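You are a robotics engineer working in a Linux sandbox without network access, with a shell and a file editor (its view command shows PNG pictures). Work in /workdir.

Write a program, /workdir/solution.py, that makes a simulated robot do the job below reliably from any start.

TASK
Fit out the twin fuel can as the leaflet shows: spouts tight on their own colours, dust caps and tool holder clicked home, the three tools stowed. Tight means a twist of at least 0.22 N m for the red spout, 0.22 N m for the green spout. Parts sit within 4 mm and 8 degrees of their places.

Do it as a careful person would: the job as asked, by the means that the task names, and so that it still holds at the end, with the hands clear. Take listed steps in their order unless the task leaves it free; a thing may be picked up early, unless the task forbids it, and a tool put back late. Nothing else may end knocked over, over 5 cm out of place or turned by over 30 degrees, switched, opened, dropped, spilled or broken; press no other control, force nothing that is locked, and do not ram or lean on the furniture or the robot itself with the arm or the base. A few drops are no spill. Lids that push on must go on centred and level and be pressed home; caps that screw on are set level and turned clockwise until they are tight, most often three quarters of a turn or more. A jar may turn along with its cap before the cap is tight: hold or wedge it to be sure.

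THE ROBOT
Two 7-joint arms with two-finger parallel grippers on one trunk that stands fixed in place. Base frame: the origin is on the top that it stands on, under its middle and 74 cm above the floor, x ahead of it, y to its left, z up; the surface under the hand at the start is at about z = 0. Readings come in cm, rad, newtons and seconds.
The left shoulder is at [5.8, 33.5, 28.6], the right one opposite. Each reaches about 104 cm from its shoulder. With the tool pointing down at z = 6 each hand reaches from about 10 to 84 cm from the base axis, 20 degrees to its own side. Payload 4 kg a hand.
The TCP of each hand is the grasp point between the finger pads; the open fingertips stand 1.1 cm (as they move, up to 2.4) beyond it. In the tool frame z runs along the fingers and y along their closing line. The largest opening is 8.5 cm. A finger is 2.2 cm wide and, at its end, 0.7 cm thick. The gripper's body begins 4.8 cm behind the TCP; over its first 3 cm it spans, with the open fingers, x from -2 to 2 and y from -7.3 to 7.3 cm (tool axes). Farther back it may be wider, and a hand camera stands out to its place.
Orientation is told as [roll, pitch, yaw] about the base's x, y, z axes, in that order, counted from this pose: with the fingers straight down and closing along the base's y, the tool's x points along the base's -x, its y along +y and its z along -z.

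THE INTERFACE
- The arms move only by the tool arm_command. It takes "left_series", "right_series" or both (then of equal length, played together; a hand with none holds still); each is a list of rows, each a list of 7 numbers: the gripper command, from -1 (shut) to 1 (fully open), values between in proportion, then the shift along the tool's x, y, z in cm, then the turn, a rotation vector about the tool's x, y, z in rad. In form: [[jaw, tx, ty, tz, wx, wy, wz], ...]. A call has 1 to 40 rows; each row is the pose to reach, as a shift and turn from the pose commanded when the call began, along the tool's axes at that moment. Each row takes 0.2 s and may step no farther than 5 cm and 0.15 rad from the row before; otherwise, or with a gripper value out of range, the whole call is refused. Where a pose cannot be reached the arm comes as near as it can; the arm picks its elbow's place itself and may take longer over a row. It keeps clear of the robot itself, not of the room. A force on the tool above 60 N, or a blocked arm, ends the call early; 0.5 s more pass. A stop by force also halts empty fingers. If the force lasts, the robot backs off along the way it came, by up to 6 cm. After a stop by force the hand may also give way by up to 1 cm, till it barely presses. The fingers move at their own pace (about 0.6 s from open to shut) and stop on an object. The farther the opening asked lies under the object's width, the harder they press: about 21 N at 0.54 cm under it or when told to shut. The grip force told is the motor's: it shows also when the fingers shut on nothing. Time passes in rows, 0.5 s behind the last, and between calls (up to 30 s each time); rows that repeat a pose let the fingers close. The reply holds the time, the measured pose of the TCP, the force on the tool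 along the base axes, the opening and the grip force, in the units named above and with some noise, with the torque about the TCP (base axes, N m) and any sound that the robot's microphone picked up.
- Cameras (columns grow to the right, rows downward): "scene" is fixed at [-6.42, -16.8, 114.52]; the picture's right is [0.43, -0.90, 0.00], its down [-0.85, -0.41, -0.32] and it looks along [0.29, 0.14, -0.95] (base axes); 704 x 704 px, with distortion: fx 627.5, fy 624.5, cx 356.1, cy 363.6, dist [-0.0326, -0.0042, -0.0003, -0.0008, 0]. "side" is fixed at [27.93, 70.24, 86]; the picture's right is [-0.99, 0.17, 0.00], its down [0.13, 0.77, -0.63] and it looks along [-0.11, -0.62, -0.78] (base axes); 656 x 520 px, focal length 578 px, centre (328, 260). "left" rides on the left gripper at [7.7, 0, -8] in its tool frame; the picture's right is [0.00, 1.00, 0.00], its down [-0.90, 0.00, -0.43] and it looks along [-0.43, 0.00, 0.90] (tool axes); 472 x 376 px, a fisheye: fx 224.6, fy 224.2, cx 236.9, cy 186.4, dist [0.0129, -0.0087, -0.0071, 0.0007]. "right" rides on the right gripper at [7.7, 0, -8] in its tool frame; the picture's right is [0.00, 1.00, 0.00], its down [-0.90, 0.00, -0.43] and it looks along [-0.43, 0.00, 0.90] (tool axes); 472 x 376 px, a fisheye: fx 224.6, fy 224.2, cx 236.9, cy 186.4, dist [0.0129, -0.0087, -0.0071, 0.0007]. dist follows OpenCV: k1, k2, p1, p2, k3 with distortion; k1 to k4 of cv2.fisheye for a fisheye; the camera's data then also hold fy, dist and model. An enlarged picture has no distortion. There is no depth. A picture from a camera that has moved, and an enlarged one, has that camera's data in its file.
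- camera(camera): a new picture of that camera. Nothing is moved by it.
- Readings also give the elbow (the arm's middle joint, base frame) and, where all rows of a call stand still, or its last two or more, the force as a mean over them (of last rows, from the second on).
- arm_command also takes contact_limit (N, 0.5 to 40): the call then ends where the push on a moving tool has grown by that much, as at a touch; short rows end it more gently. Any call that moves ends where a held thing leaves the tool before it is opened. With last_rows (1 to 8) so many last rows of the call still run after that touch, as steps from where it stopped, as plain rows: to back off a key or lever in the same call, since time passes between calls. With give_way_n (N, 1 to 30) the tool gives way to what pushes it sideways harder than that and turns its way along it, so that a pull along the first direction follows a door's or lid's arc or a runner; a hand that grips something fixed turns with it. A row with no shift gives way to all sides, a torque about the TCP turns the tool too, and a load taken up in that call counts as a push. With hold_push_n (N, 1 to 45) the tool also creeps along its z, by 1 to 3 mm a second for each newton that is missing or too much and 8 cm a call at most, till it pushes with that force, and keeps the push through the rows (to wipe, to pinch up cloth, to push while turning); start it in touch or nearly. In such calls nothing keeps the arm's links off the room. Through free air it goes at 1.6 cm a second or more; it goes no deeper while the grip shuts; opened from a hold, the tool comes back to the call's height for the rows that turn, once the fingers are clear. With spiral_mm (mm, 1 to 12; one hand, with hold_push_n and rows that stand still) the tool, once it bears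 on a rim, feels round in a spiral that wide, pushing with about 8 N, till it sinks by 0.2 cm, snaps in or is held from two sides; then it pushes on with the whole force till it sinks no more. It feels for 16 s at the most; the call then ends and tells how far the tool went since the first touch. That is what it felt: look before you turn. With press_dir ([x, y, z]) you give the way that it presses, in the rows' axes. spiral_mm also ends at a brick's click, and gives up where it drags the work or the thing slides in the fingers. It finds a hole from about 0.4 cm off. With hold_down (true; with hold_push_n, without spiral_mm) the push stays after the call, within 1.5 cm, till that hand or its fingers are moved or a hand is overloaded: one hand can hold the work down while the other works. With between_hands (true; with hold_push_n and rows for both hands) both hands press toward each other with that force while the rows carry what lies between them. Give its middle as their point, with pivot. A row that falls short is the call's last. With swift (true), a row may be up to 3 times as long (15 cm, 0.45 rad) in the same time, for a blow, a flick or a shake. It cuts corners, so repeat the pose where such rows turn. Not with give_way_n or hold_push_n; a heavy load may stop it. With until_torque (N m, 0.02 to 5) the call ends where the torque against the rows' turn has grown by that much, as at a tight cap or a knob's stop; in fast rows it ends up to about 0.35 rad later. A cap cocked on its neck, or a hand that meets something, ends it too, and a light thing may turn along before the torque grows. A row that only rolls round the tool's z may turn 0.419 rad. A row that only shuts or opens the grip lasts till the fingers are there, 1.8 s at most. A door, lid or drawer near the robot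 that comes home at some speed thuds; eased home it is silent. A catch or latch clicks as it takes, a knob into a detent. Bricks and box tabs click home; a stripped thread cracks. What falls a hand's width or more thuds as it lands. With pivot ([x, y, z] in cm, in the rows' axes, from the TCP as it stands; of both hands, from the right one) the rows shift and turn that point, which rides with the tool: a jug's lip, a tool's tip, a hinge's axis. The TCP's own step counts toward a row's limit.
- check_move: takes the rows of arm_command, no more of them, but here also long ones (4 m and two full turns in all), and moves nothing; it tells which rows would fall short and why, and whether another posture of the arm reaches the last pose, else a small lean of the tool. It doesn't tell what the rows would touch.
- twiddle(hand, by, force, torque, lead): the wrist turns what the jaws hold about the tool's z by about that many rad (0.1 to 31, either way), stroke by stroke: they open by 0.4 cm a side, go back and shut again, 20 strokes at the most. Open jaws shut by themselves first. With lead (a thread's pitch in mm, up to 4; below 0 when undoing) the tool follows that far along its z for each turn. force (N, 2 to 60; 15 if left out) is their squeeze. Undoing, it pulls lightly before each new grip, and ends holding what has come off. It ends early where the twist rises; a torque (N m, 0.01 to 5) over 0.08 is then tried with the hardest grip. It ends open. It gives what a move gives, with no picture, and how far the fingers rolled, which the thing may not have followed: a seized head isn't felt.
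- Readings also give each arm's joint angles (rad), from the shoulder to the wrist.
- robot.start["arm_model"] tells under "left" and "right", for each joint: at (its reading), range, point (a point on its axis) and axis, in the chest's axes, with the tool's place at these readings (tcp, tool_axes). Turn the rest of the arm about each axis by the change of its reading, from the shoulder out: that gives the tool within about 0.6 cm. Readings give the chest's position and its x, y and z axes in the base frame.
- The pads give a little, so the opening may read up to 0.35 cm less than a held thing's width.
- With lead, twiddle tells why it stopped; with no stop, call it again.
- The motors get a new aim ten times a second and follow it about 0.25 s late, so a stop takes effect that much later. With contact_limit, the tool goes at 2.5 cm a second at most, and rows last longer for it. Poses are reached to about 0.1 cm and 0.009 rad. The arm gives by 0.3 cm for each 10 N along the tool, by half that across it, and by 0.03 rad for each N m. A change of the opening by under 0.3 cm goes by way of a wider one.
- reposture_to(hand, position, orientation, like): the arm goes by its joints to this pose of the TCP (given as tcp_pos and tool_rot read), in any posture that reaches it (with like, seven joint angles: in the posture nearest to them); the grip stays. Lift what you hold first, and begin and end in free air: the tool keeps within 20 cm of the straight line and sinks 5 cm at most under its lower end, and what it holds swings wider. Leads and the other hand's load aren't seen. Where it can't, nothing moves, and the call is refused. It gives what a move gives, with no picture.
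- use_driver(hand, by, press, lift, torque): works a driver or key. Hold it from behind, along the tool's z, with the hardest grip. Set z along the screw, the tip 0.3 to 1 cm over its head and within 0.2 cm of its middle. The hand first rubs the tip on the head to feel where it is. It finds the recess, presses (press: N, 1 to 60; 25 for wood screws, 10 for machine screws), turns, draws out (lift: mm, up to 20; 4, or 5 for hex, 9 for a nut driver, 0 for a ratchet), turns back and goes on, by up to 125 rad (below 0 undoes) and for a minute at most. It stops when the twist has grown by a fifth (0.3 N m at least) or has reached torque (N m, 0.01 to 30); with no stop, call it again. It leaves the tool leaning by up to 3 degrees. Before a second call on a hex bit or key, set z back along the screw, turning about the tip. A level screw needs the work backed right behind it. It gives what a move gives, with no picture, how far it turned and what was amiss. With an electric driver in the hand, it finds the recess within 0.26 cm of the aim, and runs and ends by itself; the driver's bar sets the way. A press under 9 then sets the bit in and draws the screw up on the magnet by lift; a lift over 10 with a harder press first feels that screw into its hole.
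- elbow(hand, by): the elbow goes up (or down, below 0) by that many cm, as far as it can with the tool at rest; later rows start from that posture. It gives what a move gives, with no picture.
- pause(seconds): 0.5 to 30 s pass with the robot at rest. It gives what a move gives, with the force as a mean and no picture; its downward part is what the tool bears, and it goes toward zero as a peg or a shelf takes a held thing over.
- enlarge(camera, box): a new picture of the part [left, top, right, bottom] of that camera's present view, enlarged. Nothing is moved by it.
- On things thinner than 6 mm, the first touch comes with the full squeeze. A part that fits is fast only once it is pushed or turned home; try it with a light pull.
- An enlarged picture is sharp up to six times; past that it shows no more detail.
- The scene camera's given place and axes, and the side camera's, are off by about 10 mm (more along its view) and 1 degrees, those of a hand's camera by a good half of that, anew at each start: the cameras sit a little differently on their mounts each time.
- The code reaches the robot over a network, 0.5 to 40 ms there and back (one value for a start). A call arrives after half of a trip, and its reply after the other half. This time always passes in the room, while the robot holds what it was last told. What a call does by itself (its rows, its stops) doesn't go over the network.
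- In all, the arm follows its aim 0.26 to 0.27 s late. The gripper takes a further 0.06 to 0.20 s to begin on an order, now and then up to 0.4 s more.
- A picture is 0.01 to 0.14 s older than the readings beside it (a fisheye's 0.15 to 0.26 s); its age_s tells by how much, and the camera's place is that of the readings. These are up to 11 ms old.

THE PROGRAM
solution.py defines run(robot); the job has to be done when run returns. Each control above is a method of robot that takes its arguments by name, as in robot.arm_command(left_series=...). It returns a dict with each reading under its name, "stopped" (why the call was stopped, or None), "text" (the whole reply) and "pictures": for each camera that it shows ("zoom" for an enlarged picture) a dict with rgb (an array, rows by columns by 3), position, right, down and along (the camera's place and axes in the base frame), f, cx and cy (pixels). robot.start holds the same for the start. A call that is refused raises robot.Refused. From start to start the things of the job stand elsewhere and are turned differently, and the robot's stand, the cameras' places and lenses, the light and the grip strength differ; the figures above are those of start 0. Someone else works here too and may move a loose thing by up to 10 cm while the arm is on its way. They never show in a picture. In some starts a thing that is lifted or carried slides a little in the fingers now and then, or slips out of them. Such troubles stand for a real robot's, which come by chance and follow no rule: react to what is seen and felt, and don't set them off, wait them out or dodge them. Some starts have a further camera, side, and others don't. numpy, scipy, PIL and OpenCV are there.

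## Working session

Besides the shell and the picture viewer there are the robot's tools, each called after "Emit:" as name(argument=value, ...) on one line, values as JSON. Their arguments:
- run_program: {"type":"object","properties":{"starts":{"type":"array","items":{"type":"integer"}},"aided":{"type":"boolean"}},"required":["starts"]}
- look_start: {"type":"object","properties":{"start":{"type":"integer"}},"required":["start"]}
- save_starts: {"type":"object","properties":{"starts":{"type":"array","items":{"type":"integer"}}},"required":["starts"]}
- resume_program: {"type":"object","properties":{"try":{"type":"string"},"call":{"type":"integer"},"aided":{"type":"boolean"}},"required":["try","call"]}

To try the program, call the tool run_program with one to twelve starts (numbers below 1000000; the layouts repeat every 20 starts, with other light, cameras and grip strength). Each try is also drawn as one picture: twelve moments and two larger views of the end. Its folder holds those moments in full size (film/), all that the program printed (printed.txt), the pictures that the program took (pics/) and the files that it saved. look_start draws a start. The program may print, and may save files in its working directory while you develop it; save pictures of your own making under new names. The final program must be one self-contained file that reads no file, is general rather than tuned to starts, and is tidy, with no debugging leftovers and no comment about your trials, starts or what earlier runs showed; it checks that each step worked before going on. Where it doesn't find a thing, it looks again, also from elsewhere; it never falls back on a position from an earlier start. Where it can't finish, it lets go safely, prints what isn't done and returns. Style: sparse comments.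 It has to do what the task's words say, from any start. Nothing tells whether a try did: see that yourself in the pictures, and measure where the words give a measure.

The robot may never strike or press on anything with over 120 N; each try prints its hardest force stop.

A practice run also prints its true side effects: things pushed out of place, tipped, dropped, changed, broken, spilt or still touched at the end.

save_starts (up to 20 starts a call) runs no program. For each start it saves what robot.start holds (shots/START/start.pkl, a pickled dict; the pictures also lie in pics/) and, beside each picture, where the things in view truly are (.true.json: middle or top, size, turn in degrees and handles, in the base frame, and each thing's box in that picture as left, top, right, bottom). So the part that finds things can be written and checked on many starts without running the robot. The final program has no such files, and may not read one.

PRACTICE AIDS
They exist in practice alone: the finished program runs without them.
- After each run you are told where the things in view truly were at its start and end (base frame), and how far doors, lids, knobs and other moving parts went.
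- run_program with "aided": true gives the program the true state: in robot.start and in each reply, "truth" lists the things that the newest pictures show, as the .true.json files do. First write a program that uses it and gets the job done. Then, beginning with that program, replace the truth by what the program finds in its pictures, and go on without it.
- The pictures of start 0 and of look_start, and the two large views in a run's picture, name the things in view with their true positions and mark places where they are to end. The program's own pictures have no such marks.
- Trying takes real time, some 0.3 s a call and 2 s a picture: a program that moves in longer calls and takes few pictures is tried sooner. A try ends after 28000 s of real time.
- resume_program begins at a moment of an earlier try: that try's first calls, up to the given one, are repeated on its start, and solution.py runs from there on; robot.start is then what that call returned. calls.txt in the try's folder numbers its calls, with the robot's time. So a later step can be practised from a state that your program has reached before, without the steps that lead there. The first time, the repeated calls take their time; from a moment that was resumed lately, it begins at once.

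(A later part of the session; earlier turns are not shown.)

```bash
cd /workdir && cat src/40_vision.py src/60_plans.py
```

```text
# ---------------------------------------------------------------- pictures

def camera_pose(picture):
    u, _, vt = np.linalg.svd(np.c_[picture["right"], picture["down"], picture["along"]])
    pose = shift(*picture["position"])
    pose[:3, :3] = u @ vt
    return pose


class Lens:
    """A hand's fisheye camera; error is how far it sits off its given place on the tool."""

    def __init__(self, picture):
        self.size = picture["rgb"].shape[1::-1]
        self.focal = np.array([picture["f"], picture["fy"]])
        self.centre = np.array([picture["cx"], picture["cy"]])
        self.dist = np.array(picture["dist"])
        self.nominal = None
        self.error = np.zeros(6)

    def pose(self):
        return self.nominal @ motion(self.error)

    def pixels(self, points):
        local = carry(inv(self.pose()), points)
        radius = np.maximum(norm(local[:, :2], axis=1), 1e-9)
        angle = np.minimum(np.arctan2(radius, local[:, 2]), 1.2)
        bent = angle * np.polyval(np.r_[self.dist[::-1], 1], angle ** 2)
        return self.centre + self.focal * local[:, :2] * (bent / radius)[:, None]


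def sample(image, pixels):
    return cv2.remap(image, pixels.astype(np.float32), None, cv2.INTER_LINEAR)


def ramp(value, low, high):
    return np.clip((value - low) / (high - low), 0, 1)


def edge_field(image, blur):
    """Direction of the edges as a doubled angle, of length near one at a clear edge."""
    image = cv2.GaussianBlur(image, (0, 0), blur)
    dx, dy = (cv2.Sobel(image, -1, *order) * ((blur + 0.5) / 3.2) for order in ((1, 0), (0, 1)))
    third = np.full((1, 3), 1 / 3)
    xx, yy, xy = (cv2.transform(a * b, third) for a, b in ((dx, dx), (dy, dy), (dx, dy)))
    return (np.dstack([xx - yy, 2 * xy]) / (xx + yy + 150)[..., None]).astype(np.float32)


class View:
    """An enlarged picture of a hand's camera."""

    def __init__(self, picture, lens, robot_balls, carried):
        self.image = cv2.GaussianBlur(picture["rgb"].astype(np.float32), (0, 0), 0.7)
        self.size = np.array(self.image.shape[1::-1])
        self.focal = picture["f"]
        self.centre = np.array([picture["cx"], picture["cy"]])
        self.given = camera_pose(picture)
        self.lens, self.robot_balls, self.carried = lens, robot_balls, carried

    def pose(self):
        return self.given @ motion(self.lens.error)

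    def eye(self):
        return self.pose()[:3, 3]

    def pixels(self, points, camera=None):
        camera = self.pose() if camera is None else camera
        local = (points - camera[:3, 3]) @ camera[:3, :3]
        return self.centre + self.focal * local[..., :2] / np.maximum(local[..., 2:], 0.5)

    def inside(self, pixels):
        return ((pixels > 4) & (pixels < self.size - 5)).all(-1)

    def scale(self, points):
        """Pixels to the cm at these points."""
        camera = self.pose()
        return self.focal / np.maximum((points - camera[:3, 3]) @ camera[:3, 2], 0.5)

    def normals(self, poses, rows):
        """Where the rows of an edge lie in the picture, and the direction across them."""
        pixels = self.pixels(carry(poses, rows[:, :3]))
        along = self.pixels(carry(poses, rows[:, :3] + 0.01 * rows[:, 3:])) - pixels
        along /= norm(along, axis=-1, keepdims=True) + 1e-9
        return pixels, along[..., ::-1] * [1, -1]

    def tint(self, colour):
        """How much each pixel looks like the colour, 0 to 1."""
        levels = self.image.reshape(-1, 3)[::7]
        dull = levels[np.ptp(levels, axis=1) < 0.3 * levels.max(1)]
        grey = np.median(dull if len(dull) > 500 else levels, 0) + 1
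        red, green, blue = np.moveaxis((self.image + 4) / (grey + 4), -1, 0)
        most, least = np.maximum.reduce([red, green, blue]), np.minimum.reduce([red, green, blue])
        patch = np.ones((int(self.focal / 14) | 1,) * 2)
        if colour == "red":
            value = ramp(1 - green / red, 0.15, 0.4) * ramp((green - blue) / red, 0.22, 0.12)
        elif colour == "green":
            value = ramp(1 - np.maximum(red, blue) / green, 0.04, 0.16)
        elif colour == "blue":
            value = ramp(1 - red / blue, 0.15, 0.4) * ramp(1 - green / blue, 0.03, 0.15)
        elif colour == "orange":
            value = np.maximum(ramp(green / red, 0.9, 0.8) * ramp((green - blue) / red, 0.08, 0.16),
                               ramp(blue / green, 0.76, 0.66) * ramp(red / green, 0.85, 0.93))
        elif colour == "beige":
            value = ramp(1 - blue / red, 0.08, 0.16) * ramp(green / red, 0.8, 0.88)
        elif colour == "white":
            value = ramp(least / cv2.morphologyEx(least, cv2.MORPH_OPEN, patch), 1.1, 1.5)
        else:
            value = ramp(most / cv2.morphologyEx(most, cv2.MORPH_CLOSE, patch), 0.85, 0.55)
        return value.astype(np.float32)

    def open_pixels(self, things):
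        """One where neither the robot nor these things are in the picture."""
        mask = np.ones(self.size[::-1], np.float32)
        camera = self.pose()
        poses = {thing: thing.pose for thing in things} | self.carried
        hulls = [carry(pose, corners) for thing, pose in poses.items() for corners in thing.shape.hulls]
        hulls += [ball[:3] + ball[3] * BALL for ball in self.robot_balls]
        for points in hulls:
            points = points[(points - camera[:3, 3]) @ camera[:3, 2] > 1]
            if len(points):
                pixels = np.clip(self.pixels(points, camera), -3000, 3000)
                cv2.fillConvexPoly(mask, cv2.convexHull(np.rint(pixels).astype(np.int32)), 0)
        return cv2.erode(mask, np.ones((3, 3)))

    def nearest_edges(self, pixels, normals, reach):
        """How far along each normal an edge lies, and how clear it is."""
        steps = span(reach + 3, 0.5)
        lines = pixels[:, None] + normals[:, None] * steps[:, None]
        along = (normals[:, ::-1] * [1, -1])[:, None]
        strips = np.array([sample(self.image, lines + k * along) for k in (-2, -1, 0, 1, 2)])
        slope = norm(gaussian_filter1d(strips.mean(0), 1.3, axis=1, order=1), axis=2)
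        before, here, after = slope[:, :-2], slope[:, 1:-1], slope[:, 2:]
        peak = (here > before) & (here >= after) & (np.abs(steps[1:-1]) <= reach)
        worth = peak * here / (here + 4) * np.exp(-(steps[1:-1] / reach) ** 2)
        best = np.arange(len(pixels)), worth.argmax(1)
        before, here, after = before[best], here[best], after[best]
        offset = steps[1:-1][best[1]] + 0.25 * (before - after) / (before - 2 * here + after - 1e-6)
        askew = norm(gaussian_filter1d(strips[4] - strips[0], 1.3, axis=1)[:, 1:-1][best], axis=1)
        clear = peak[best] * ramp(here, 0.7, 2.5) * ramp(askew / (8 * here + 1e-6), 0.9, 0.5)
        return np.where(peak[best], offset, 0), clear


# ---------------------------------------------------------------- finding

BALL = np.array([p / norm(p) for p in grid(*[(-1, 0, 1)] * 3) if p.any()])
SIGHT = np.r_[np.arange(0.1, 1.5, 0.08), np.arange(1.5, 6, 0.25), np.arange(6, 30, 0.6)]


def in_sight(points, eye, poses):
    """Which of the points the eye sees past the things at their poses."""
    length = norm(eye - points, axis=1, keepdims=True)
    ways = points[:, None] + (eye - points)[:, None] * np.minimum(SIGHT / length, 1)[..., None]
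    seen = np.ones(len(points), bool)
    for thing, pose in poses.items():
        local = carry(inv(pose), ways)
        near = ((local > thing.shape.low) & (local < thing.shape.high)).all(-1) & seen[:, None]
        if near.any():
            near[near] = thing.shape.contains(local[near])
            seen &= ~near.any(1)
    return seen


def visible_edges(room, thing, pose, view):
    """Rows of the thing's edges that the view would show with the thing at this pose."""
    eye = view.eye()
    rows = thing.edges(carry(inv(pose), eye[None])[0])
    rows = rows[view.inside(view.pixels(carry(pose, rows[:, :3])))]
    points = carry(pose, rows[:, :3])
    length = norm(eye - points, axis=1, keepdims=True)
    rays = (eye - points) / length
    seen = np.abs(((rows[:, 3:] @ pose[:3, :3].T) * rays).sum(1)) < 0.97
    offsets = view.robot_balls[:, :3] - points[:, None]
    ahead = np.clip((offsets * rays[:, None]).sum(-1), 0, length)
    seen &= (norm(offsets - ahead[..., None] * rays[:, None], axis=-1)
             > view.robot_balls[:, 3] + 0.05).all(1)
    poses = {other: other.pose for other in room.placed() if other.shape is not UNSEEN}
    poses |= view.carried | {thing: pose} | {rider: pose @ rider.seat for rider in thing.riders}
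    return rows[seen][in_sight(points[seen], eye, poses)]


def edge_scores(view, rows, poses, step, mask=1.0):
    """For each pose, the sum of how well the picture's edges agree with the rows."""
    blur = 0.45 * step * np.median(view.scale(carry(poses[len(poses) // 2], rows[:, :3])))
    field = edge_field(view.image, float(np.clip(blur, 0.5, 8))) * np.atleast_3d(mask)
    scores = []
    for part in np.array_split(poses, len(poses) // 2000 + 1):
        pixels, normals = view.normals(part, rows)
        x, y = np.moveaxis(normals, -1, 0)
        values = sample(field, pixels)
        scores.append((values[..., 0] * (x * x - y * y) + values[..., 1] * 2 * x * y).sum(1))
    return np.concatenate(scores)


def favourite(room, thing, views, poses, step):
    """The pose that the edges favour; all lie within sight of the middle one."""
    scores = -1e-6 * np.abs(np.arange(len(poses)) - len(poses) // 2)
    for view in views:
        rows = visible_edges(room, thing, poses[len(poses) // 2], view)
        if len(rows) > 5:
            every = len(rows) // 120 + 1
            scores += every * edge_scores(view, rows[::every], poses, step)
    return poses[scores.argmax()]


def nudges(centre, reach, step, turns=(0.0,), lifts=(0.0,)):
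    """Shifts, and turns about an upright axis through the centre."""
    x, y, z, yaw = grid(span(reach, step), span(reach, step), lifts, turns).T
    return shift(*(centre + np.c_[x, y, z]).T) @ turn("z", yaw) @ shift(*-centre)


class Fit:
    """A thing's pose drawn onto the edges in the views, from a guess.

    spread is how far each of the six numbers of a motion in frame may stray from pose. With lens
    that lens is fitted too, helped by hints: the pose that each view alone suggests. support tells
    which share of the edges was found in place, doubt what stays unsure of the six numbers.
    """

    def __init__(self, room, thing, views, pose, frame, spread, guess=None, reach=0.3,
                 lens=None, hints=()):
        self.start, self.frame, self.lens = pose, frame, lens
        self.pose = pose if guess is None else guess
        self.spread = np.r_[spread, np.repeat([1.0, 0.015], 3) if lens else []]
        self.values = np.r_[vector_of(inv(frame) @ self.pose @ inv(pose) @ frame),
                            lens.error if lens else []]
        if hints:
            self.solve([self.hinted(room, thing, *pair) for pair in zip(views, hints)])
        for share in (1, 0.7, 0.5, 0.35, 0.2, 0.15):
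            if share in (1, 0.35):
                rows = [visible_edges(room, thing, self.pose, view) for view in views]
            self.solve([self.matched(*pair, share * reach) for pair in zip(views, rows)])
        matches = [self.matched(*pair, 0.06) for pair in zip(views, rows)]
        self.count = sum(map(len, rows))
        self.support = sum(match[-1].sum() for match in matches) / (self.count + 10)

    def hinted(self, room, thing, view, pose):
        rows = visible_edges(room, thing, pose, view)
        pixels, normals = view.normals(pose, rows)
        return view, rows, pixels, normals, np.full(len(rows), 8.0), np.ones(len(rows))

    def matched(self, view, rows, reach):
        pixels, normals = view.normals(self.pose, rows)
        if not len(rows):
            return view, rows, pixels, normals, np.ones(0), np.ones(0)
        scale = np.median(view.scale(carry(self.pose, rows[:, :3])))
        offset, clear = view.nearest_edges(pixels, normals, np.clip(reach * scale, 1.5, 30))
        noise = np.full(len(rows), np.hypot(0.4, (0.01 + 0.15 * reach) * scale))
        return view, rows, pixels + offset[:, None] * normals, normals, noise, clear

    def pose_at(self, values):
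        return self.frame @ motion(values[:6]) @ inv(self.frame) @ self.start

    def misses(self, matches, values):
        pose, result = self.pose_at(values), []
        for view, rows, pixels, normals, noise, _ in matches:
            camera = view.given @ motion(values[6:] if view.lens is self.lens else view.lens.error)
            miss = view.pixels(carry(pose, rows[:, :3]), camera) - pixels
            result.append((miss * normals).sum(1) / noise)
        return np.concatenate(result)

    def solve(self, matches):
        clear = np.concatenate([match[-1] for match in matches])
        misses = self.misses(matches, self.values)
        slopes = np.array([self.misses(matches, self.values + nudge) - misses
                           for nudge in 1e-4 * np.eye(len(self.values))]).T / 1e-4
        change = np.zeros(len(self.values))
        for width in (9, 4, 2, 2):
            weighted = slopes.T * 0.25 * clear / (1 + (misses + slopes @ change) ** 2 / width) ** 1.5
            normal = weighted @ slopes + np.diag(self.spread ** -2.0)
            change = -np.linalg.solve(normal, weighted @ misses + self.values / self.spread ** 2)
        self.values = self.values + change
        self.doubt = np.sqrt(np.diag(inv(normal)))[:6]
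        self.pose = self.pose_at(self.values)
        if self.lens:
            self.lens.error = self.values[6:]


CELL = 0.4
CELLS = np.dstack(np.meshgrid(38 + span(42, CELL), span(58, CELL), indexing="ij"))


class Hull:
    """Where in space wide views agree on a colour or on edges, layer by layer."""

    def __init__(self, views, hiding):
        self.views = views
        self.masks = [view.open_pixels(hiding) for view in views]
        self.tints, self.layers = {}, {}

    def layer(self, cue, z):
        """For each cell at this height the views' mean times a weight, and that weight."""
        if (cue, z) not in self.layers:
            points, total = np.dstack([CELLS, np.full(CELLS.shape[:2], z)]), 0
            for view, mask in zip(self.views, self.masks):
                pixels = view.pixels(points).astype(np.float32)
                if cue == "edges":
                    level = sample(view.image, cv2.resize(pixels, None, fx=2, fy=2))
                    values = cv2.resize(edge_field(level, 0.5), None, fx=0.5, fy=0.5)
                else:
                    if (cue, view) not in self.tints:
                        self.tints[cue, view] = view.tint(cue)
                    values = sample(self.tints[cue, view], pixels)
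                total += np.dstack([values, np.ones_like(pixels[..., 0])]) * sample(mask, pixels)[..., None]
            mean, weight = total[..., :-1] / (total[..., -1:] + 0.2), np.minimum(total[..., -1:], 2)
            self.layers[cue, z] = np.dstack([weight * (mean if cue == "edges" else mean ** 2), weight + 0.1])
        return self.layers[cue, z]

    def colour_scores(self, colour, shape, pose):
        """Agreement within the shape less that round it, with the pose shifted to each cell."""
        corners = carry(pose, shape.corners)
        axis = span(np.abs(corners[:, :2]).max() + 1.2, CELL)
        low, high = corners[:, 2].min(), corners[:, 2].max()
        count = int(np.clip((high - low) / 0.9, 1, 5))
        sums = 0
        for z in np.round(low + (np.arange(count) + 0.5) / count * (high - low), 1):
            points = carry(inv(pose), grid(axis, axis, [z]))
            inner = shape.contains(points).reshape(len(axis), -1).astype(np.float32)
            outer = cv2.dilate(inner, np.ones((5, 5))) - inner
            sums += np.array([cv2.filter2D(self.layer(colour, z), -1, kernel,
                                           borderType=cv2.BORDER_CONSTANT) for kernel in (inner, outer)])
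        within, around = sums[..., 0] / (sums[..., 1] + 1)
        return within - around

    def edge_scores(self, shape, pose):
        """Agreement with the level edges that the shape shows from above."""
        eye = carry(inv(pose), carry(pose, shape.middle[None]) + [0, 0, 50])[0]
        rows = shape.edges(eye)
        rays = (eye - rows[:, :3]) / norm(eye - rows[:, :3], axis=1, keepdims=True)
        rows = rows[~shape.contains(rows[:, None, :3] + rays[:, None] * SIGHT[:, None]).any(1)]
        rows = carry_edges(pose, rows)
        rows = rows[(np.abs(rows[:, 5]) < 0.5) & (rows[:, 2] > rows[:, 2].max() - 3)]
        margin = int(np.abs(rows[:, :2]).max() / CELL) + 2
        padded, total = {}, 0
        for x, y, z, along_x, along_y, _ in rows[::len(rows) // 70 + 1]:
            z = round(round(z / CELL) * CELL, 1)
            if z not in padded:
                padded[z] = np.pad(self.layer("edges", z), [(margin, margin)] * 2 + [(0, 0)])
            i, j = margin + round(x / CELL), margin + round(y / CELL)
            mix = np.float32([[along_x ** 2 - along_y ** 2, -2 * along_x * along_y, 0], [0, 0, 1]])
            total += cv2.transform(padded[z][i:i + len(CELLS), j:j + CELLS.shape[1]], mix)
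        return total[..., 0] / (total[..., 1] + 0.3 * min(len(rows), 70))

    def candidates(self, cues, poses, count):
        """The best few places by the cues, each a shape with a colour or "edges", and their scores."""
        scores = np.ones((len(poses), *CELLS.shape[:2]), np.float32)
        for score, pose in zip(scores, poses):
            for cue, shape in cues:
                value = (self.edge_scores(shape, pose) if cue == "edges"
                         else self.colour_scores(cue, shape, pose))
                score *= np.maximum(value, 0) ** (1 / len(cues))
        best, found = scores.max(0), []
        for _ in range(count):
            i, j = np.unravel_index(best.argmax(), best.shape)
            found.append((best[i, j], shift(*CELLS[i, j]) @ poses[scores[:, i, j].argmax()]))
            cv2.circle(best, (int(j), int(i)), 7, -1.0, -1)
        return found
# ---------------------------------------------------------------- grips

class Grip:
    """The tool's pose in a thing's frame, with the width between the pads."""

    def __init__(self, frame, width, lean, depth, cost=0.0):
        self.pose = frame @ turn("y", lean) @ DOWN @ shift(z=depth - fingertip(width))
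        self.width, self.lean, self.cost = width, lean, cost


SPOUT_GRIP = Grip(shift(z=8.3), 2.5, 0.0, 3.1)


def grips_of(shape):
    """Ways to hold a thing; lean 0 is from its top, along its axis."""
    slight = np.radians(span(45, 15))
    steep = np.radians(span(135, 15))
    both = (np.eye(4), turn("z", np.pi))
    if shape is RING:
        return [Grip(shift(z=0.3), 5.2, a, 0.5, 3 * a * a) for a in slight]
    if shape is STRAINER:
        return ([Grip(shift(z=3.22), 3.8, a, 0.55, 3 * a * a) for a in np.radians(span(60, 15))]
                + [Grip(shift(z=3.22), 3.8, a, 0.9, 8) for a in steep if abs(a) > 1.1])
    if shape is CAP:
        return [Grip(shift(z=1.3), 2.5, a, 0.9, 3 * a * a) for a in steep]
    if shape is SPOUT:
        return ([SPOUT_GRIP]
                + [Grip(shift(z=8.3), 2.5, a, 1.6, 1 + 3 * a * a) for a in slight if a]
                + [Grip(shift(z=1.7), 4.9, a, 0.8, 5) for a in steep if abs(a) > 0.7])
    if shape is HOLDER:
        return [Grip(shift(x, 0, 8.8) @ side, 3.18, a, 0.9, 3 * a * a + 0.1 * abs(x))
                for x in (0, -3, 3) for side in both for a in np.radians(span(90, 15))]
    if shape is WEDGE:
        edgewise = [Grip(shift(z=z) @ side @ turn("z", np.pi / 2), 5.18, a, 0.7,
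                         0.5 * np.cos(a) ** 2 + 0.1 * abs(z - 6))
                    for z in (6.0, 9.7) for side in both for a in steep]
        return edgewise + [Grip(shift(z=9.7) @ side, 2.2, a, 0.9, a * a)
                           for side in both for a in slight]
    if shape is CRAYON:
        return [Grip(shift(z=z), 1.58, a, 0.75, 0.5 * np.sin(2 * a) ** 2)
                for z in (4.2, 5.2, 9.5) for a in steep]
    across = [Grip(shift(z=z) @ side @ turn("z", np.pi / 2), 0.8, a, 0.6, 0.5 * np.cos(a) ** 2)
              for z in (7.0, 8.5) for side in both for a in steep if 0.7 < abs(a) < 2.4]
    return across + [Grip(shift(-1.8, 0, SPANNER_HEAD) @ side, 2.2, a, 0.9, a * a)
                     for side in both for a in slight]


def spins_of(shape, pose):
    """Turns about its own axis that leave a thing as it is, as far as a grip can use them."""
    if not shape.round:
        return pose @ turn("z", ring_of(2 if shape is WEDGE else 1))
    if abs(pose[2, 2]) > 0.9:
        return pose @ turn("z", ring_of(24))
    level = np.arctan2(pose[2, 1], pose[2, 0])
    return pose @ turn("z", [level, level + np.pi])


class Reach:
    """How an arm comes down on a grip's pose: from the posture above it, with this opening."""

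    def __init__(self, pose, height, joints, opening, cost):
        self.pose, self.height, self.joints = pose, height, joints
        self.opening, self.cost = opening, cost


def reaches(hand, thing, frames, grips, openings, height):
    """For each grip the best way to it among the thing's frames, or None."""
    found = []
    for grip in grips:
        poses = frames @ grip.pose
        cost, opening = np.full(len(poses), np.inf), np.zeros(len(poses))
        housing = hand.room.clearance(placed(poses, HOUSING_BALLS), horizon=2.0)
        good = np.flatnonzero(housing > 0.05)
        for number, extra in enumerate(openings if len(good) else ()):
            gap = min(grip.width + extra, OPEN)
            way = shift(z=np.r_[0, 0.7, 1.5, 3:height:2.0, height])[:, None] @ poses[good]
            free = hand.room.clearance(placed(way, gripper_balls(gap)), [thing], 1.0)
            shut = hand.room.clearance(placed(way[0], finger_balls(grip.width)), [thing], 1.0)
            value = 0.3 * number + 3 * (1 - free[1:].min(0)) ** 2 + 0.1 * (2 - housing[good]) ** 2
            value[np.minimum(free.min(0), shut) < 0.04] = np.inf
            better = value < cost[good]
            cost[good[better]], opening[good[better]] = value[better], gap
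        good = np.flatnonzero(np.isfinite(cost))
        found.append(None)
        if len(good):
            joints, strained = hand.best_postures(shift(z=height) @ poses[good], poses[good])
            total = cost[good] + strained
            best = total.argmin()
            if np.isfinite(total[best]):
                found[-1] = Reach(poses[good[best]], height, joints[best], opening[good[best]], total[best])
    return found


BACK = shift(z=-7)


def passable(shape, given, taken):
    """Poses of the second grip that leave room for the first hand's fingers."""
    poses = (turn("z", ring_of(4)) if shape.round else np.eye(4)[None]) @ taken.pose
    ways = shift(z=-np.array([0, 1.5, 3, 5]))
    leaving = placed(given.pose @ ways, gripper_balls(given.width + 2)).reshape(-1, 4)
    holding = placed(given.pose, gripper_balls(given.width))
    coming = placed(poses[:, None] @ ways, gripper_balls(taken.width + 2))
    free = np.minimum(gap_between(coming, holding).min(1),
                      gap_between(placed(poses, gripper_balls(taken.width)), leaving))
    return poses[free > 1.0]


def meeting(giver, taker, given, takes):
    """Where two hands can pass a thing: their postures and the second hand's grip pose."""
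    places = shift(*np.array([(36, 0, 40), (44, 0, 44), (38, 12, 40), (38, -12, 40)]).T)
    tips = turn("z", ring_of(8))[:, None] @ turn("y", [np.pi / 4, np.pi / 2])
    turns = np.vstack([np.eye(4)[None], tips.reshape(-1, 4, 4)])[:, None] @ turn("z", ring_of(8))
    frames = (places[:, None] @ turns.reshape(-1, 4, 4)).reshape(-1, 4, 4)
    frames = frames @ shift(*-takes[0, :3, 3])

    def side(hand, poses, stages):
        joints, cost = hand.best_postures(*(poses @ stage for stage in stages))
        free = hand.room.clearance(placed(poses, gripper_balls(OPEN)), horizon=8.0)
        return joints, np.where(free > 4, cost + 0.03 * (8 - free) ** 2, np.inf)

    giving, giving_cost = side(giver, frames @ given, (np.eye(4), BACK))
    usable = np.argsort(giving_cost)[:min(200, np.isfinite(giving_cost).sum())]
    if not len(usable):
        return None
    frame, take = grid(usable, np.arange(len(takes))).T
    taking, cost = side(taker, frames[frame] @ takes[take], (BACK, np.eye(4)))
    cost += giving_cost[frame]
    for best in np.argsort(cost)[:min(40, np.isfinite(cost).sum())]:
        pair = ((giver, giving[frame[best]]), (taker, taking[best]))
        links = [np.vstack(arm_balls(hand.side, joints)[:2]) for hand, joints in pair]
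        tools = [placed(forward(hand.side, joints)[2], HOUSING_BALLS) for hand, joints in pair]
        if min(gap_between(links[0], np.vstack([links[1], tools[1]])),
               gap_between(links[1], tools[0])) > 8:
            return pair[0][1], pair[1][1], takes[take[best]]
    return None
```

```bash
cd /workdir && cat src/65_scout.py src/70_job.py
```

```text
# ---------------------------------------------------------------- scouting

STATIONS = [(42, -22), (28, -32), (14, -12), (30, -4), (28, 12), (14, 24), (30, 40), (48, 30), (46, 4)]
MORE_STATIONS = [(50, -10), (14, -40), (44, -40), (22, -20), (8, 8), (36, 24), (16, 46), (52, 16), (46, 44)]
LEVEL = np.array([2, 2, 1e-3, 1e-4, 1e-4, 0.3])
FACING = turn("z", -np.pi / 2)


def lying(shape, height, lean=0.0, roll=0.0):
    return (shift(z=height) @ turn("x", np.pi / 2 + lean) @ turn("z", roll)
            @ shift(*-shape.middle))


def rests_of(thing):
    """Ways in which a thing may rest, the usual first: cues for the hull and poses to try."""
    shape, colour = thing.shape, thing.colour
    cues = [(colour, shape), ("edges", shape)]
    upright = shift(z=[0.2])

    def turned(pose, count=36):
        return turn("z", ring_of(count)) @ pose

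    if shape is CAN:
        tops = [(name, Shape([block(x, (-6.7, 6.7), (14.8, 15.6), 1.3)])) for name, x in HALVES.items()]
        return [(tops, turned(np.eye(4), 48))]
    if shape in (BLUE_TRAY, TOOL_TRAY):
        floor = Shape([block(*zip(shape.low[:2], shape.high[:2]), (0.4, 1))])
        return [([(colour, floor), cues[1]], turn("z", span(0.5, 0.04)) @ FACING)]
    if shape is RING:
        return [(cues, shift(z=[0.2, 1.2]))]
    if shape is STRAINER:
        return [([(colour, Shape([post(1.9, (2.9, 3.6))])), cues[1]], upright)]
    if shape in (SPOUT, CAP):
        return [(cues[:1], upright)]
    if shape is HOLDER:
        mouths = Shape([block((-2.7, 2.7), (-1.1, 1.1), (9.2, 9.8)),
                        post(0.75, (9.2, 9.8), -4.5), post(1.1, (9.2, 9.8), 4.5)])
        return [([(colour, mouths), cues[1]], turned(upright, 48))]
    return [(cues, turned(lying(shape, 1.6), 60 if shape is SPANNER else 36))]


def twins_of(shape):
    """Turns about its middle after which a thing looks much the same from afar."""
    turns = [turn("z", np.pi)] if shape is HOLDER else []
    turns += [turn("y", np.pi)] if shape in (WEDGE, CRAYON) else []
    return [shift(*shape.middle) @ each @ shift(*-shape.middle) for each in turns]


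def round_about(centre, reach):
    return centre + reach * BALL


def eyes_round(target, distance, slants):
    way, slant = grid(ring_of(12), slants).T
    return target + distance * np.c_[np.sin(slant) * np.cos(way), np.sin(slant) * np.sin(way),
                                     np.cos(slant)]


class Scout:
    """Finds and measures things with the hands' cameras."""

    def __init__(self, room, left, right):
        self.room, self.left, self.right = room, left, right

    def hands_for(self, place):
        return (self.left, self.right) if place[1] > 0 else (self.right, self.left)

    def stand(self, hand, target, eyes, costs=0.0):
        """Brings the hand's camera to the best of the eyes; tells which, or None."""
        joints, cost = hand.viewpoints(target, eyes)
        best = np.argmin(cost + costs)
        if not np.isfinite((cost + costs)[best]):
            return None
        hand.other.park()
        hand.travel(joints[best])
        hand.rest()
        return eyes[best]

    def wide_views(self, stations):
        views = []
        for x, y in stations:
            target = np.array([x + 2.0, y, 0])
            eyes = np.array([(x + dx, y + dy, 50.0) for dx, dy in grid([0, -5, 5], [0, -5, 5])])
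            for hand in self.hands_for(target):
                if self.stand(hand, target, eyes, 0.4 * norm(eyes - eyes[0], axis=1)) is not None:
                    views.append(hand.picture(circle(31, 0, *target[:2], step=12)[:, :3]))
                    break
        return views

    def calibrate(self, hand, can, far_views):
        """Finds how the hand's camera sits, from the can seen from several sides."""
        target = can.pose[:3, 3] + [0, 0, 17]
        wide, close, taken = [], [], []
        for distance, slants in ((33, (0.1, 0.3)), *[(24, (0.35, 0.55))] * 3):
            eyes = eyes_round(target, distance, slants)
            crowded = sum(np.exp(-norm(eyes - eye, axis=1) / 8) * 6 for eye in taken)
            eye = self.stand(hand, target, eyes, crowded)
            if eye is not None:
                taken.append(eye)
                wide.append(hand.picture(carry(can.pose, grid([-14, 14], [-8, 8], [16]))))
                close += [hand.picture(carry(can.pose, round_about([x, 0, 18], 4.8)))
                          for x in NECK_X.values()]
        if len(wide) < 2:
            raise Trouble(f"the {hand.name} camera gets no view of the can")
        pose = can.pose
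        for reach, step in ((2.8, 0.4), (0.8, 0.2)):
            near = nudges(can.middle(pose), reach, step, span(0.3 * step, 0.075 * step),
                          span(3 * step, 1.5 * step)) @ pose
            hints = [favourite(self.room, can, [view], near, step) for view in wide]
            pose = Fit(self.room, can, wide, pose, pose, LEVEL, None, 1.5 * step, hand.lens, hints).pose
        views = wide + close + [view for view in far_views if view.lens is hand.lens]
        for reach in (0.3, 0.15):
            fit = Fit(self.room, can, views, pose, pose, LEVEL, None, reach, hand.lens)
            pose = fit.pose
        if fit.support < 0.7:
            hand.lens.error = np.zeros(6)
            raise Trouble(f"the {hand.name} camera's views of the can do not agree")
        can.put(pose)

    def find_furniture(self, wall, leaflet, views):
        target = np.array([66.0, 12, 20])
        if self.stand(self.left, target, grid([40, 36], [12], [50])) is not None:
            views = views + [self.left.picture(target + grid([-6, 6], [-14, 14], [-18, 14]))]
        masks = [view.open_pixels(self.known()) for view in views]
        for thing, places, step in ((wall, grid(72 + span(22, 0.2), [0]), 0.25),
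                                    (leaflet, grid(56 + span(16, 0.5), span(60, 0.5)), 0.6)):
            poses = shift(*places.T) @ FACING
            scores = sum(edge_scores(view, thing.shape.fixed_edges[::2], poses, step, mask)
                         for view, mask in zip(views, masks))
            thing.put(poses[scores.argmax()])
        leaflet.put(self.refit(leaflet, views, leaflet.pose, 0.5).pose)

    def known(self):
        """The things that hide what lies behind them."""
        return [thing for thing in self.room.placed()
                if thing.shape not in (UNSEEN, WALL, BLUE_TRAY, TOOL_TRAY)]

    def refit(self, thing, views, pose, reach):
        """Fits a resting thing that is within reach of the pose."""
        upright = abs(pose[2, 2]) > 0.99
        large = thing.shape in (CAN, LEAFLET, BLUE_TRAY, TOOL_TRAY)
        step = max(0.15, reach / 8)
        turns = (0.0,) if thing.shape.round and upright else span(0.6 * step, 0.15 * step)
        near = nudges(thing.middle(pose), reach, step, turns, (0.0,) if large else span(0.25, 0.25))
        pose = favourite(self.room, thing, views, near @ pose, step)
        tilt = 0.01 if upright else 0.06
        spread = LEVEL if large else [1, 1, 0.4, tilt, tilt, 0.2]
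        return Fit(self.room, thing, views, pose, shift(*thing.middle(pose)), spread)

    def coloured(self, thing, pose, views):
        """Whether a thing that differs from another only by its colour shows it."""
        if thing.shape not in (SPOUT, CAP):
            return True
        points = carry(pose, line((0, 0, 0), (0, 0, 0.7 * thing.shape.high[2]))[:, :3])
        return max(sample(view.tint(thing.colour), view.pixels(points)[None]).mean()
                   for view in views) > 0.4

    def identify(self, thing, views, fallen=False):
        """Looks for the thing all over the views."""
        hull = Hull(views, self.known())
        rests = rests_of(thing)
        best, found = 0.0, None
        for cues, poses in rests if fallen else rests[:1]:
            candidates = hull.candidates(cues, poses, 3)
            for score, pose in candidates:
                if score < max(0.2, 0.8 * candidates[0][0]):
                    break
                if thing.shape is CAN:
                    thing.put(pose)
                    return True
                fit = self.refit(thing, views, pose, 0.6)
                if fit.support > 0.6 and score * fit.support ** 2 > best:
                    best, found = score * fit.support ** 2, fit.pose
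        thing.put(found)
        return found is not None

    def seek(self, thing):
        """Looks for a thing that is not where it was: near there first, then everywhere."""
        thing.put(None)
        rounds = [STATIONS, MORE_STATIONS]
        if thing.last_place is not None:
            centre = np.clip(thing.last_place[:2], (18, -40), (44, 40))
            rounds.insert(0, centre + [(-10, -10), (8, -10), (8, 10), (-10, 10)])
        for stations in rounds:
            views = self.wide_views(stations)
            if views and self.identify(thing, views, True) and self.inspect(thing):
                return
            thing.put(None)
        raise Trouble(f"the {thing.name} is nowhere to be seen")

    def close_views(self, thing, hands=None):
        target = thing.middle()
        size = norm(thing.shape.high - thing.shape.low) / 2
        eyes = eyes_round(target, 22 + 0.7 * size, (0.15, 0.35, 0.6))
        top = carry(thing.pose, thing.shape.middle + 0.6 * (thing.shape.corners - thing.shape.middle))
        others = {other: other.pose for other in self.room.placed([thing, *thing.riders])
                  if other.shape is not UNSEEN}
        costs = np.array([6 * (1 - in_sight(top, eye, others).mean()) for eye in eyes])
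        costs += 3 * np.maximum(0.5 - np.array([angle_between(eye - target, (0, 0, 1)) for eye in eyes]), 0)
        views = []
        for hand in hands or self.hands_for(target):
            while len(views) < 2:
                eye = self.stand(hand, target, eyes, costs)
                if eye is None:
                    break
                costs += 6 * np.exp(-norm(eyes - eye, axis=1) / 10)
                views.append(self.picture_of(hand, thing, thing.pose, 1.5))
        return views

    def picture_of(self, hand, thing, pose, margin):
        shape = thing.shape
        return hand.picture(carry(pose, grid(*zip(shape.low - margin, shape.high + margin))))

    def confirm(self, thing, views, reach):
        """Measures a thing that is within reach of where it is thought to be."""
        fit = self.refit(thing, views, thing.pose, reach)
        if fit.support < 0.6 or not self.coloured(thing, fit.pose, views):
            return False
        thing.put(fit.pose)
        return True

    def inspect(self, thing):
        """Looks closely from two sides; tells whether the thing is there."""
        views = self.close_views(thing)
        if not views or not self.confirm(thing, views, 2.4 if thing.shape is CAN else 1.2):
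            return False
        fits = [self.refit(thing, views, thing.pose @ twin, 0.45)
                for twin in (np.eye(4), *twins_of(thing.shape))]
        thing.put(max(fits, key=lambda fit: fit.support).pose)
        return True

    def feel(self, hand):
        """Measures how the held thing sits in the fingers."""
        thing, pose = hand.held, hand.held_pose()
        views = [self.picture_of(hand, thing, pose, 0.7)]
        if thing.shape.high[2] > 5:
            views.append(hand.picture(carry(pose, round_about([0, 0, 1], 3.5))))
        pads = hand.pose @ shift(z=1)
        x, z, lean = grid(span(1.2, 0.15), span(1.2, 0.15), span(0.25, 0.05)).T
        slid = pads @ shift(x, 0, z) @ turn("y", lean) @ inv(pads) @ pose
        spread = [0.4, 0.05, 0.4, 0.012, 0.1, 0.012]
        fits = [Fit(self.room, thing, views, pose, pads, spread, guess)
                for guess in (pose, favourite(self.room, thing, views, slid, 0.15))]
        fit = fits[int(fits[1].support > fits[0].support + 0.02)]
        if fit.support < 0.5:
            raise Trouble(f"the {thing.name} is not seen in the fingers")
        hand.hold = inv(hand.pose) @ fit.pose
# ---------------------------------------------------------------- the job

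CARRY_HEIGHT = 12.0
LOOK_HEIGHT = 4.5
TIGHT = 0.4
THREAD_PITCH = 0.3


class Step:
    """A part, its seat on the can, and how far above the seat the two first meet."""

    def __init__(self, thing, seat, entry, fasten):
        self.thing, self.seat, self.entry, self.fasten = thing, seat, entry, fasten


class Job:
    def __init__(self, robot):
        self.room = room = Room()
        self.hands = Hand(robot, room, "left", 1), Hand(robot, room, "right", -1)
        self.hands[0].other, self.hands[1].other = self.hands[::-1]
        self.scout = Scout(room, *self.hands)
        self.unseen = room.add("unseen things", UNSEEN, None, np.eye(4))
        self.wall, self.leaflet = room.add("wall", WALL), room.add("leaflet", LEAFLET)
        self.can = room.add("can", CAN)
        self.trays = [room.add("blue tray", BLUE_TRAY, "blue"), room.add("tool tray", TOOL_TRAY, "beige")]
        self.steps = []
        for name, shape, colour, height, entry, fasten in (
                ("sealing ring", RING, "black", 16.75, 2.45, self.lay),
                ("strainer", STRAINER, "white", 16.38, 2.85, self.lay),
                ("spout", SPOUT, None, 17.4, 2.6, self.screw),
                ("dust cap", CAP, None, 25.85, 1.55, self.click)):
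            for side, x in NECK_X.items():
                thing = room.add(f"{name} of the {side} side", shape, colour or side)
                self.steps.append(Step(thing, shift(x, 0, height), entry, fasten))
        for name, shape, colour, seat, entry, fasten in (
                ("tool holder", HOLDER, "black", shift(), 6.7, self.click),
                ("wedge", WEDGE, "orange", shift(0, 0, 3.0), 6.8, self.lay),
                ("crayon", CRAYON, "blue", shift(4.5, 0, 3.05), 6.75, self.lay),
                ("spanner", SPANNER, "black", shift(-4.5, 0, 0.65), 9.15, self.lay)):
            self.steps.append(Step(room.add(name, shape, colour), HOLDER_SEAT @ seat, entry, fasten))

    def run(self):
        try:
            self.persist(self.survey)
            for step in self.steps:
                self.persist(self.install, step)
        except Trouble as trouble:
            print("Giving up:", trouble)
        for hand in self.hands:
            try:
                self.withdraw(hand)
                hand.park()
            except Trouble as trouble:
                print(f"The {hand.name} hand is not clear:", trouble)
        missing = [step.thing.name for step in self.steps if step.thing.seat is None]
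        print("Not fitted: " + ", ".join(missing) if missing else "The can is fitted out.")

    def persist(self, action, *arguments, tries=6):
        for remaining in reversed(range(tries)):
            try:
                for hand in self.hands:
                    self.withdraw(hand)
                return action(*arguments)
            except Trouble as trouble:
                if not remaining:
                    raise
                print("Trying again:", trouble)

    def withdraw(self, hand):
        """Straight up from among the things; empty fingers open first."""
        if not hand.held and hand.gap < 0.5:
            hand.open(3.0)
        lifts = np.arange(0, 16.0)
        free = self.room.clearance(hand.tool_balls(shift(z=lifts) @ hand.pose), [self.unseen],
                                   floor=TRAVEL_FLOOR)
        height = lifts[np.argmax(np.minimum(free, 1.0))]
        if height:
            hand.rise(height)

    def survey(self):
        scout, views = self.scout, []
        for stations in (STATIONS, MORE_STATIONS):
            views += scout.wide_views(stations)
            if scout.identify(self.can, views):
                break
        else:
            raise Trouble("the can is nowhere to be seen")
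        for hand in self.hands:
            scout.calibrate(hand, self.can, views)
        scout.find_furniture(self.wall, self.leaflet, views)
        things = self.trays + sorted((step.thing for step in self.steps),
                                     key=lambda thing: -np.prod(thing.shape.high - thing.shape.low))
        for thing in things:
            thing.put(None)
        missing = [thing for thing in things if not scout.identify(thing, views)]
        if missing:
            views += scout.wide_views(MORE_STATIONS)
            for thing in missing:
                scout.identify(thing, views)
        self.unseen.put(None)

    def install(self, step):
        thing = step.thing
        if self.can.pose is None:
            self.scout.seek(self.can)
        hand = next((hand for hand in self.hands if hand.held), None) or self.fetch(step)
        hand = self.bring(hand, step)
        step.fasten(hand, step)
        self.let_go(hand)
        self.check(hand, step)

    def ways_in(self, hand, step, grips):
        """How the hand can bring the part to its seat with each of the grips."""
        frames = spins_of(step.thing.shape, shift(z=0.3) @ self.can.pose @ step.seat)
        if step.thing.shape is SPOUT:
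            usable = [angle_between(grip.pose[:3, 2], (0, 0, -1)) < 0.12 for grip in grips]
        else:
            usable = [True] * len(grips)
        found = iter(reaches(hand, step.thing, frames, list(itertools.compress(grips, usable)),
                             (0.9,), step.entry + LOOK_HEIGHT))
        return [next(found) if each else None for each in usable]

    def handover(self, giver, step, given, grips, ways):
        """The cheapest grip with which the other hand can take the part, and their meeting."""
        options = [(grip.cost + way.cost + 2 * grip.lean ** 2, grip) for grip, way in zip(grips, ways) if way]
        for _, grip in sorted(options, key=lambda option: option[0])[:8]:
            takes = passable(step.thing.shape, given, grip)
            met = len(takes) and meeting(giver, giver.other, given.pose, takes)
            if met:
                return grip, met
        return None

    def choose(self, step):
        """The hand, grip and reach with which to pick the part up."""
        thing = step.thing
        grips = grips_of(thing.shape)
        height = CARRY_HEIGHT - carry(thing.pose, thing.shape.corners)[:, 2].min()
        picks, ways = [], {}
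        for hand in self.hands:
            ways[hand] = self.ways_in(hand, step, grips)
            found = reaches(hand, thing, spins_of(thing.shape, thing.pose), grips, (2.0, 1.1), height)
            picks += [(hand, grip, reach, way) for grip, reach, way in zip(grips, found, ways[hand]) if reach]
        direct = [pick for pick in picks if pick[3]]
        if direct:
            return min(direct, key=lambda pick: pick[1].cost + pick[2].cost + pick[3].cost)[:3]
        for hand, grip, reach, _ in sorted(picks, key=lambda pick: pick[1].cost + pick[2].cost)[:20]:
            if self.handover(hand, step, grip, grips, ways[hand.other]):
                return hand, grip, reach
        raise Trouble(f"no hand can bring the {thing.name} to its place")

    def fetch(self, step):
        thing, scout = step.thing, self.scout
        if thing.pose is None or twins_of(thing.shape) and not scout.inspect(thing):
            scout.seek(thing)
        hand, grip, reach = self.choose(step)
        planned, hold = thing.pose, inv(reach.pose) @ thing.pose
        hand.other.park()
        hand.open(reach.opening)
        hand.travel(reach.joints)
        views = []
        for height in (hand.pose[2, 3] - reach.pose[2, 3], 3.5):
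            hand.glide(shift(z=height) @ thing.pose @ inv(hold))
            hand.rest()
            views.append(scout.picture_of(hand, thing, thing.pose, 1.5))
            if not (scout.confirm(thing, views[-1:], 1.2) and scout.confirm(thing, views, 0.15)):
                thing.put(None)
                raise Trouble(f"the {thing.name} is not where it was")
            if norm(thing.middle() - thing.middle(planned)) > 0.8:
                raise Trouble(f"the {thing.name} has moved")
        goal = thing.pose @ inv(hold)
        hand.settle(shift(z=3.5) @ goal, within=0.08)
        if hand.move(goal, 0.4, contact_limit=6) and hand.pose[2, 3] > goal[2, 3] + 0.2:
            raise Trouble(f"the fingers touched on the way to the {thing.name}")
        hand.settle(goal)
        self.take(hand, thing, grip, thing.pose)
        hand.rise(reach.height)
        hand.rest()
        scout.feel(hand)
        return hand

    def take(self, hand, thing, grip, pose):
        hold = inv(hand.pose) @ pose
        hand.shut()
        if abs(hand.gap - grip.width) > 0.25 + 0.05 * grip.width:
            hand.open(grip.width + 1.1)
            raise Trouble(f"the fingers missed the {thing.name}")
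        centred = carry(hold, grip.pose[None, :3, 3])[0, 1] if not thing.shape.round else hold[1, 3]
        hand.held, hand.hold, hand.width = thing, shift(y=-centred) @ hold, hand.gap
        thing.put(None)

    def present_grip(self, hand):
        grip = Grip(np.eye(4), hand.width, 0.0, 0.0)
        grip.pose = inv(hand.hold)
        return grip

    def pass_over(self, giver, step):
        thing, taker = step.thing, giver.other
        grips = grips_of(thing.shape)
        plan = self.handover(giver, step, self.present_grip(giver), grips, self.ways_in(taker, step, grips))
        if not plan:
            raise Trouble(f"the {thing.name} cannot be brought to its place as it is held")
        grip, (giving, taking, take) = plan
        taker.park()
        giver.travel(giving)
        taker.open(grip.width + 2)
        taker.travel(taking)
        taker.rest()
        self.scout.feel(giver)
        goal = giver.held_pose() @ take
        taker.glide(goal @ shift(z=-2.5))
        taker.settle(goal @ shift(z=-2.5), within=0.06)
        taker.move(goal, 0.4, contact_limit=6)
        taker.settle(goal)
        self.take(taker, thing, grip, giver.held_pose())
        giver.open(giver.width + 2)
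        giver.glide(giver.pose @ BACK)
        giver.park()
        taker.rest()
        self.scout.feel(taker)
        return taker

    def aim(self, hand, step, height):
        """The tool's pose with the held part this far above its seat."""
        seat, held = shift(z=height) @ self.can.pose @ step.seat, hand.held_pose()
        if step.thing.shape.round:
            return aligned(held, seat) @ inv(hand.hold)
        frames = spins_of(step.thing.shape, seat)
        return frames[(frames[:, :3, 0] @ held[:3, 0]).argmax()] @ inv(hand.hold)

    def height_of(self, hand, step):
        return hand.held_pose()[2, 3] - step.seat[2, 3]

    def can_views(self, hand, step):
        mouth = carry(self.can.pose @ step.seat, np.array([[0, 0, step.entry - 0.7]]))[0]
        return [hand.picture(round_about(mouth, 4.5)),
                hand.picture(carry(self.can.pose, grid([-14, 14], [-11, 7], [16])))]

    def bring(self, hand, step):
        """Brings the held part just above its seat, measured and lined up."""
        way, = self.ways_in(hand, step, [self.present_grip(hand)])
        if not way:
            hand = self.pass_over(hand, step)
            way, = self.ways_in(hand, step, [self.present_grip(hand)])
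            if not way:
                raise Trouble(f"the {step.thing.name} sits badly in the fingers")
        hand.other.park()
        hand.travel(way.joints)
        views, planned = [], self.can.pose
        for height in (step.entry + LOOK_HEIGHT, step.entry + 1.2):
            hand.glide(self.aim(hand, step, height))
            hand.rest()
            self.scout.feel(hand)
            views += self.can_views(hand, step)
            if not self.scout.confirm(self.can, views, 0.3 if views[2:] else 1.2):
                self.can.put(None)
                raise Trouble("the can is not where it was")
        goal = self.aim(hand, step, step.entry + 0.35)
        hand.glide(goal, 0.5)
        hand.settle(goal, hand.hold[:3, 3])
        return hand

    def push(self, hand, force, rows=4, **options):
        down = (-hand.pose[2, :3]).tolist()
        return hand.send(np.zeros((rows, 6)), hold_push_n=force, press_dir=down, **options)

    def lower(self, hand, step, height, force=4):
        """Straight down till the part is this far above its seat or touches; tells how far it is."""
        hand.move(shift(z=height - self.height_of(hand, step)) @ hand.pose, 0.2, contact_limit=force)
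        return self.height_of(hand, step)

    def insert(self, hand, step, enough):
        """Lowers the part, feeling for the way in where it catches."""
        if self.lower(hand, step, -0.3) > enough:
            self.push(hand, 6, spiral_mm=3)
        if self.height_of(hand, step) > enough and self.lower(hand, step, -0.3, 6) > enough:
            hand.glide(shift(z=step.entry + 1 - self.height_of(hand, step)) @ hand.pose, 0.4)
            raise Trouble(f"the {step.thing.name} catches on its way in")

    def lay(self, hand, step):
        self.insert(hand, step, 0.7)

    def click(self, hand, step):
        heard = hand.heard
        self.insert(hand, step, 0.9)
        for force in (12, 20, 28):
            self.push(hand, force, 6)
            if hand.heard > heard:
                break

    def twist(self, hand):
        return -hand.torque @ hand.pose[:3, 2]

    def screw(self, hand, step):
        self.insert(hand, step, 1.3)
        thing, width = hand.held, hand.width
        axis = self.can.pose @ step.seat
        top = hand.pose[2, 3] - hand.held_pose()[2, 3]
        for stroke in range(30):
            back, ahead = self.free_roll(hand)
            if stroke:
                pose = hand.held_pose()
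                self.push(hand, 2)
                hand.open(3.6)
                thing.put(pose)
                self.roll(hand, -back)
                goal = aligned(hand.pose, shift(*axis[:2, 3], pose[2, 3] + SPOUT_GRIP.pose[2, 3]) @ DOWN)
                hand.glide(goal)
                hand.settle(goal, within=0.05)
                self.take(hand, thing, SPOUT_GRIP, aligned(hand.pose @ DOWN, shift(*axis[:2, 3], pose[2, 3])))
                ahead += back
            self.push(hand, 10)
            if ahead > 0.9 and self.roll(hand, ahead - 0.7, 0.1, hold_push_n=10, until_torque=0.2):
                break
        else:
            raise Trouble(f"the {thing.name} does not come tight")
        self.push(hand, 20, 8)
        for _ in range(20):
            hand.send([[0, 0, 0, 0, 0, 0.015 * share] for share in (1, 2, 2, 2)], hold_push_n=20)
            if self.twist(hand) > TIGHT:
                break
        else:
            raise Trouble(f"the {thing.name} does not come tight")
        self.push(hand, 2)

    def free_roll(self, hand):
        """How far the tool can roll back and ahead about its own axis."""
        free = []
        for sign in (-1, 1):
            angles = sign * np.arange(0.2, 3.3, 0.2)
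            balls = placed(hand.pose @ turn("z", angles), gripper_balls(3.6))
            good = self.room.clearance(balls, [hand.held]) > 0.3
            good &= np.abs(hand.joints[6] + hand.side * angles) < 2.8
            free.append(0.2 * np.cumprod(good).sum())
        return free

    def roll(self, hand, angle, pace=0.4, **options):
        count = int(abs(angle) / pace) + 1
        for done in range(0, count, 36):
            shares = np.arange(1, min(count - done, 36) + 1) / count
            stopped = hand.send([[0, 0, 0, 0, 0, angle * share] for share in (*shares, shares[-1])],
                                **options)["stopped"]
            if stopped:
                return stopped
        return None

    def let_go(self, hand):
        thing, pose = hand.held, hand.held_pose()
        hand.open(hand.width + 1.0)
        thing.put(pose)
        hand.rise(7)
        hand.rest()

    def check(self, hand, step):
        """Sees whether the part sits in its place; then it rides with the can."""
        thing = step.thing
        views = [self.scout.picture_of(hand, thing, thing.pose, 1.5), *self.can_views(hand, step)[1:]]
        self.scout.confirm(self.can, views, 0.6)
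        seat = self.can.pose @ step.seat
        frames = spins_of(thing.shape, seat)
        seat = frames[(frames[:, :3, 0] @ thing.pose[:3, 0]).argmax()]
        fit = Fit(self.room, thing, views, seat, shift(*thing.middle(seat)), [0.3, 0.3, 0.3, 0.05, 0.05, 0.05])
        off = norm(thing.middle(fit.pose) - thing.middle(seat))
        if fit.support < 0.55 or off > 0.35 or tilt_of(fit.pose) > 0.11:
            raise Trouble(f"the {thing.name} does not sit in its place")
        thing.put(fit.pose)
        thing.seat = inv(self.can.pose) @ fit.pose
        self.can.riders.append(thing)


def run(robot):
    Job(robot).run()
```

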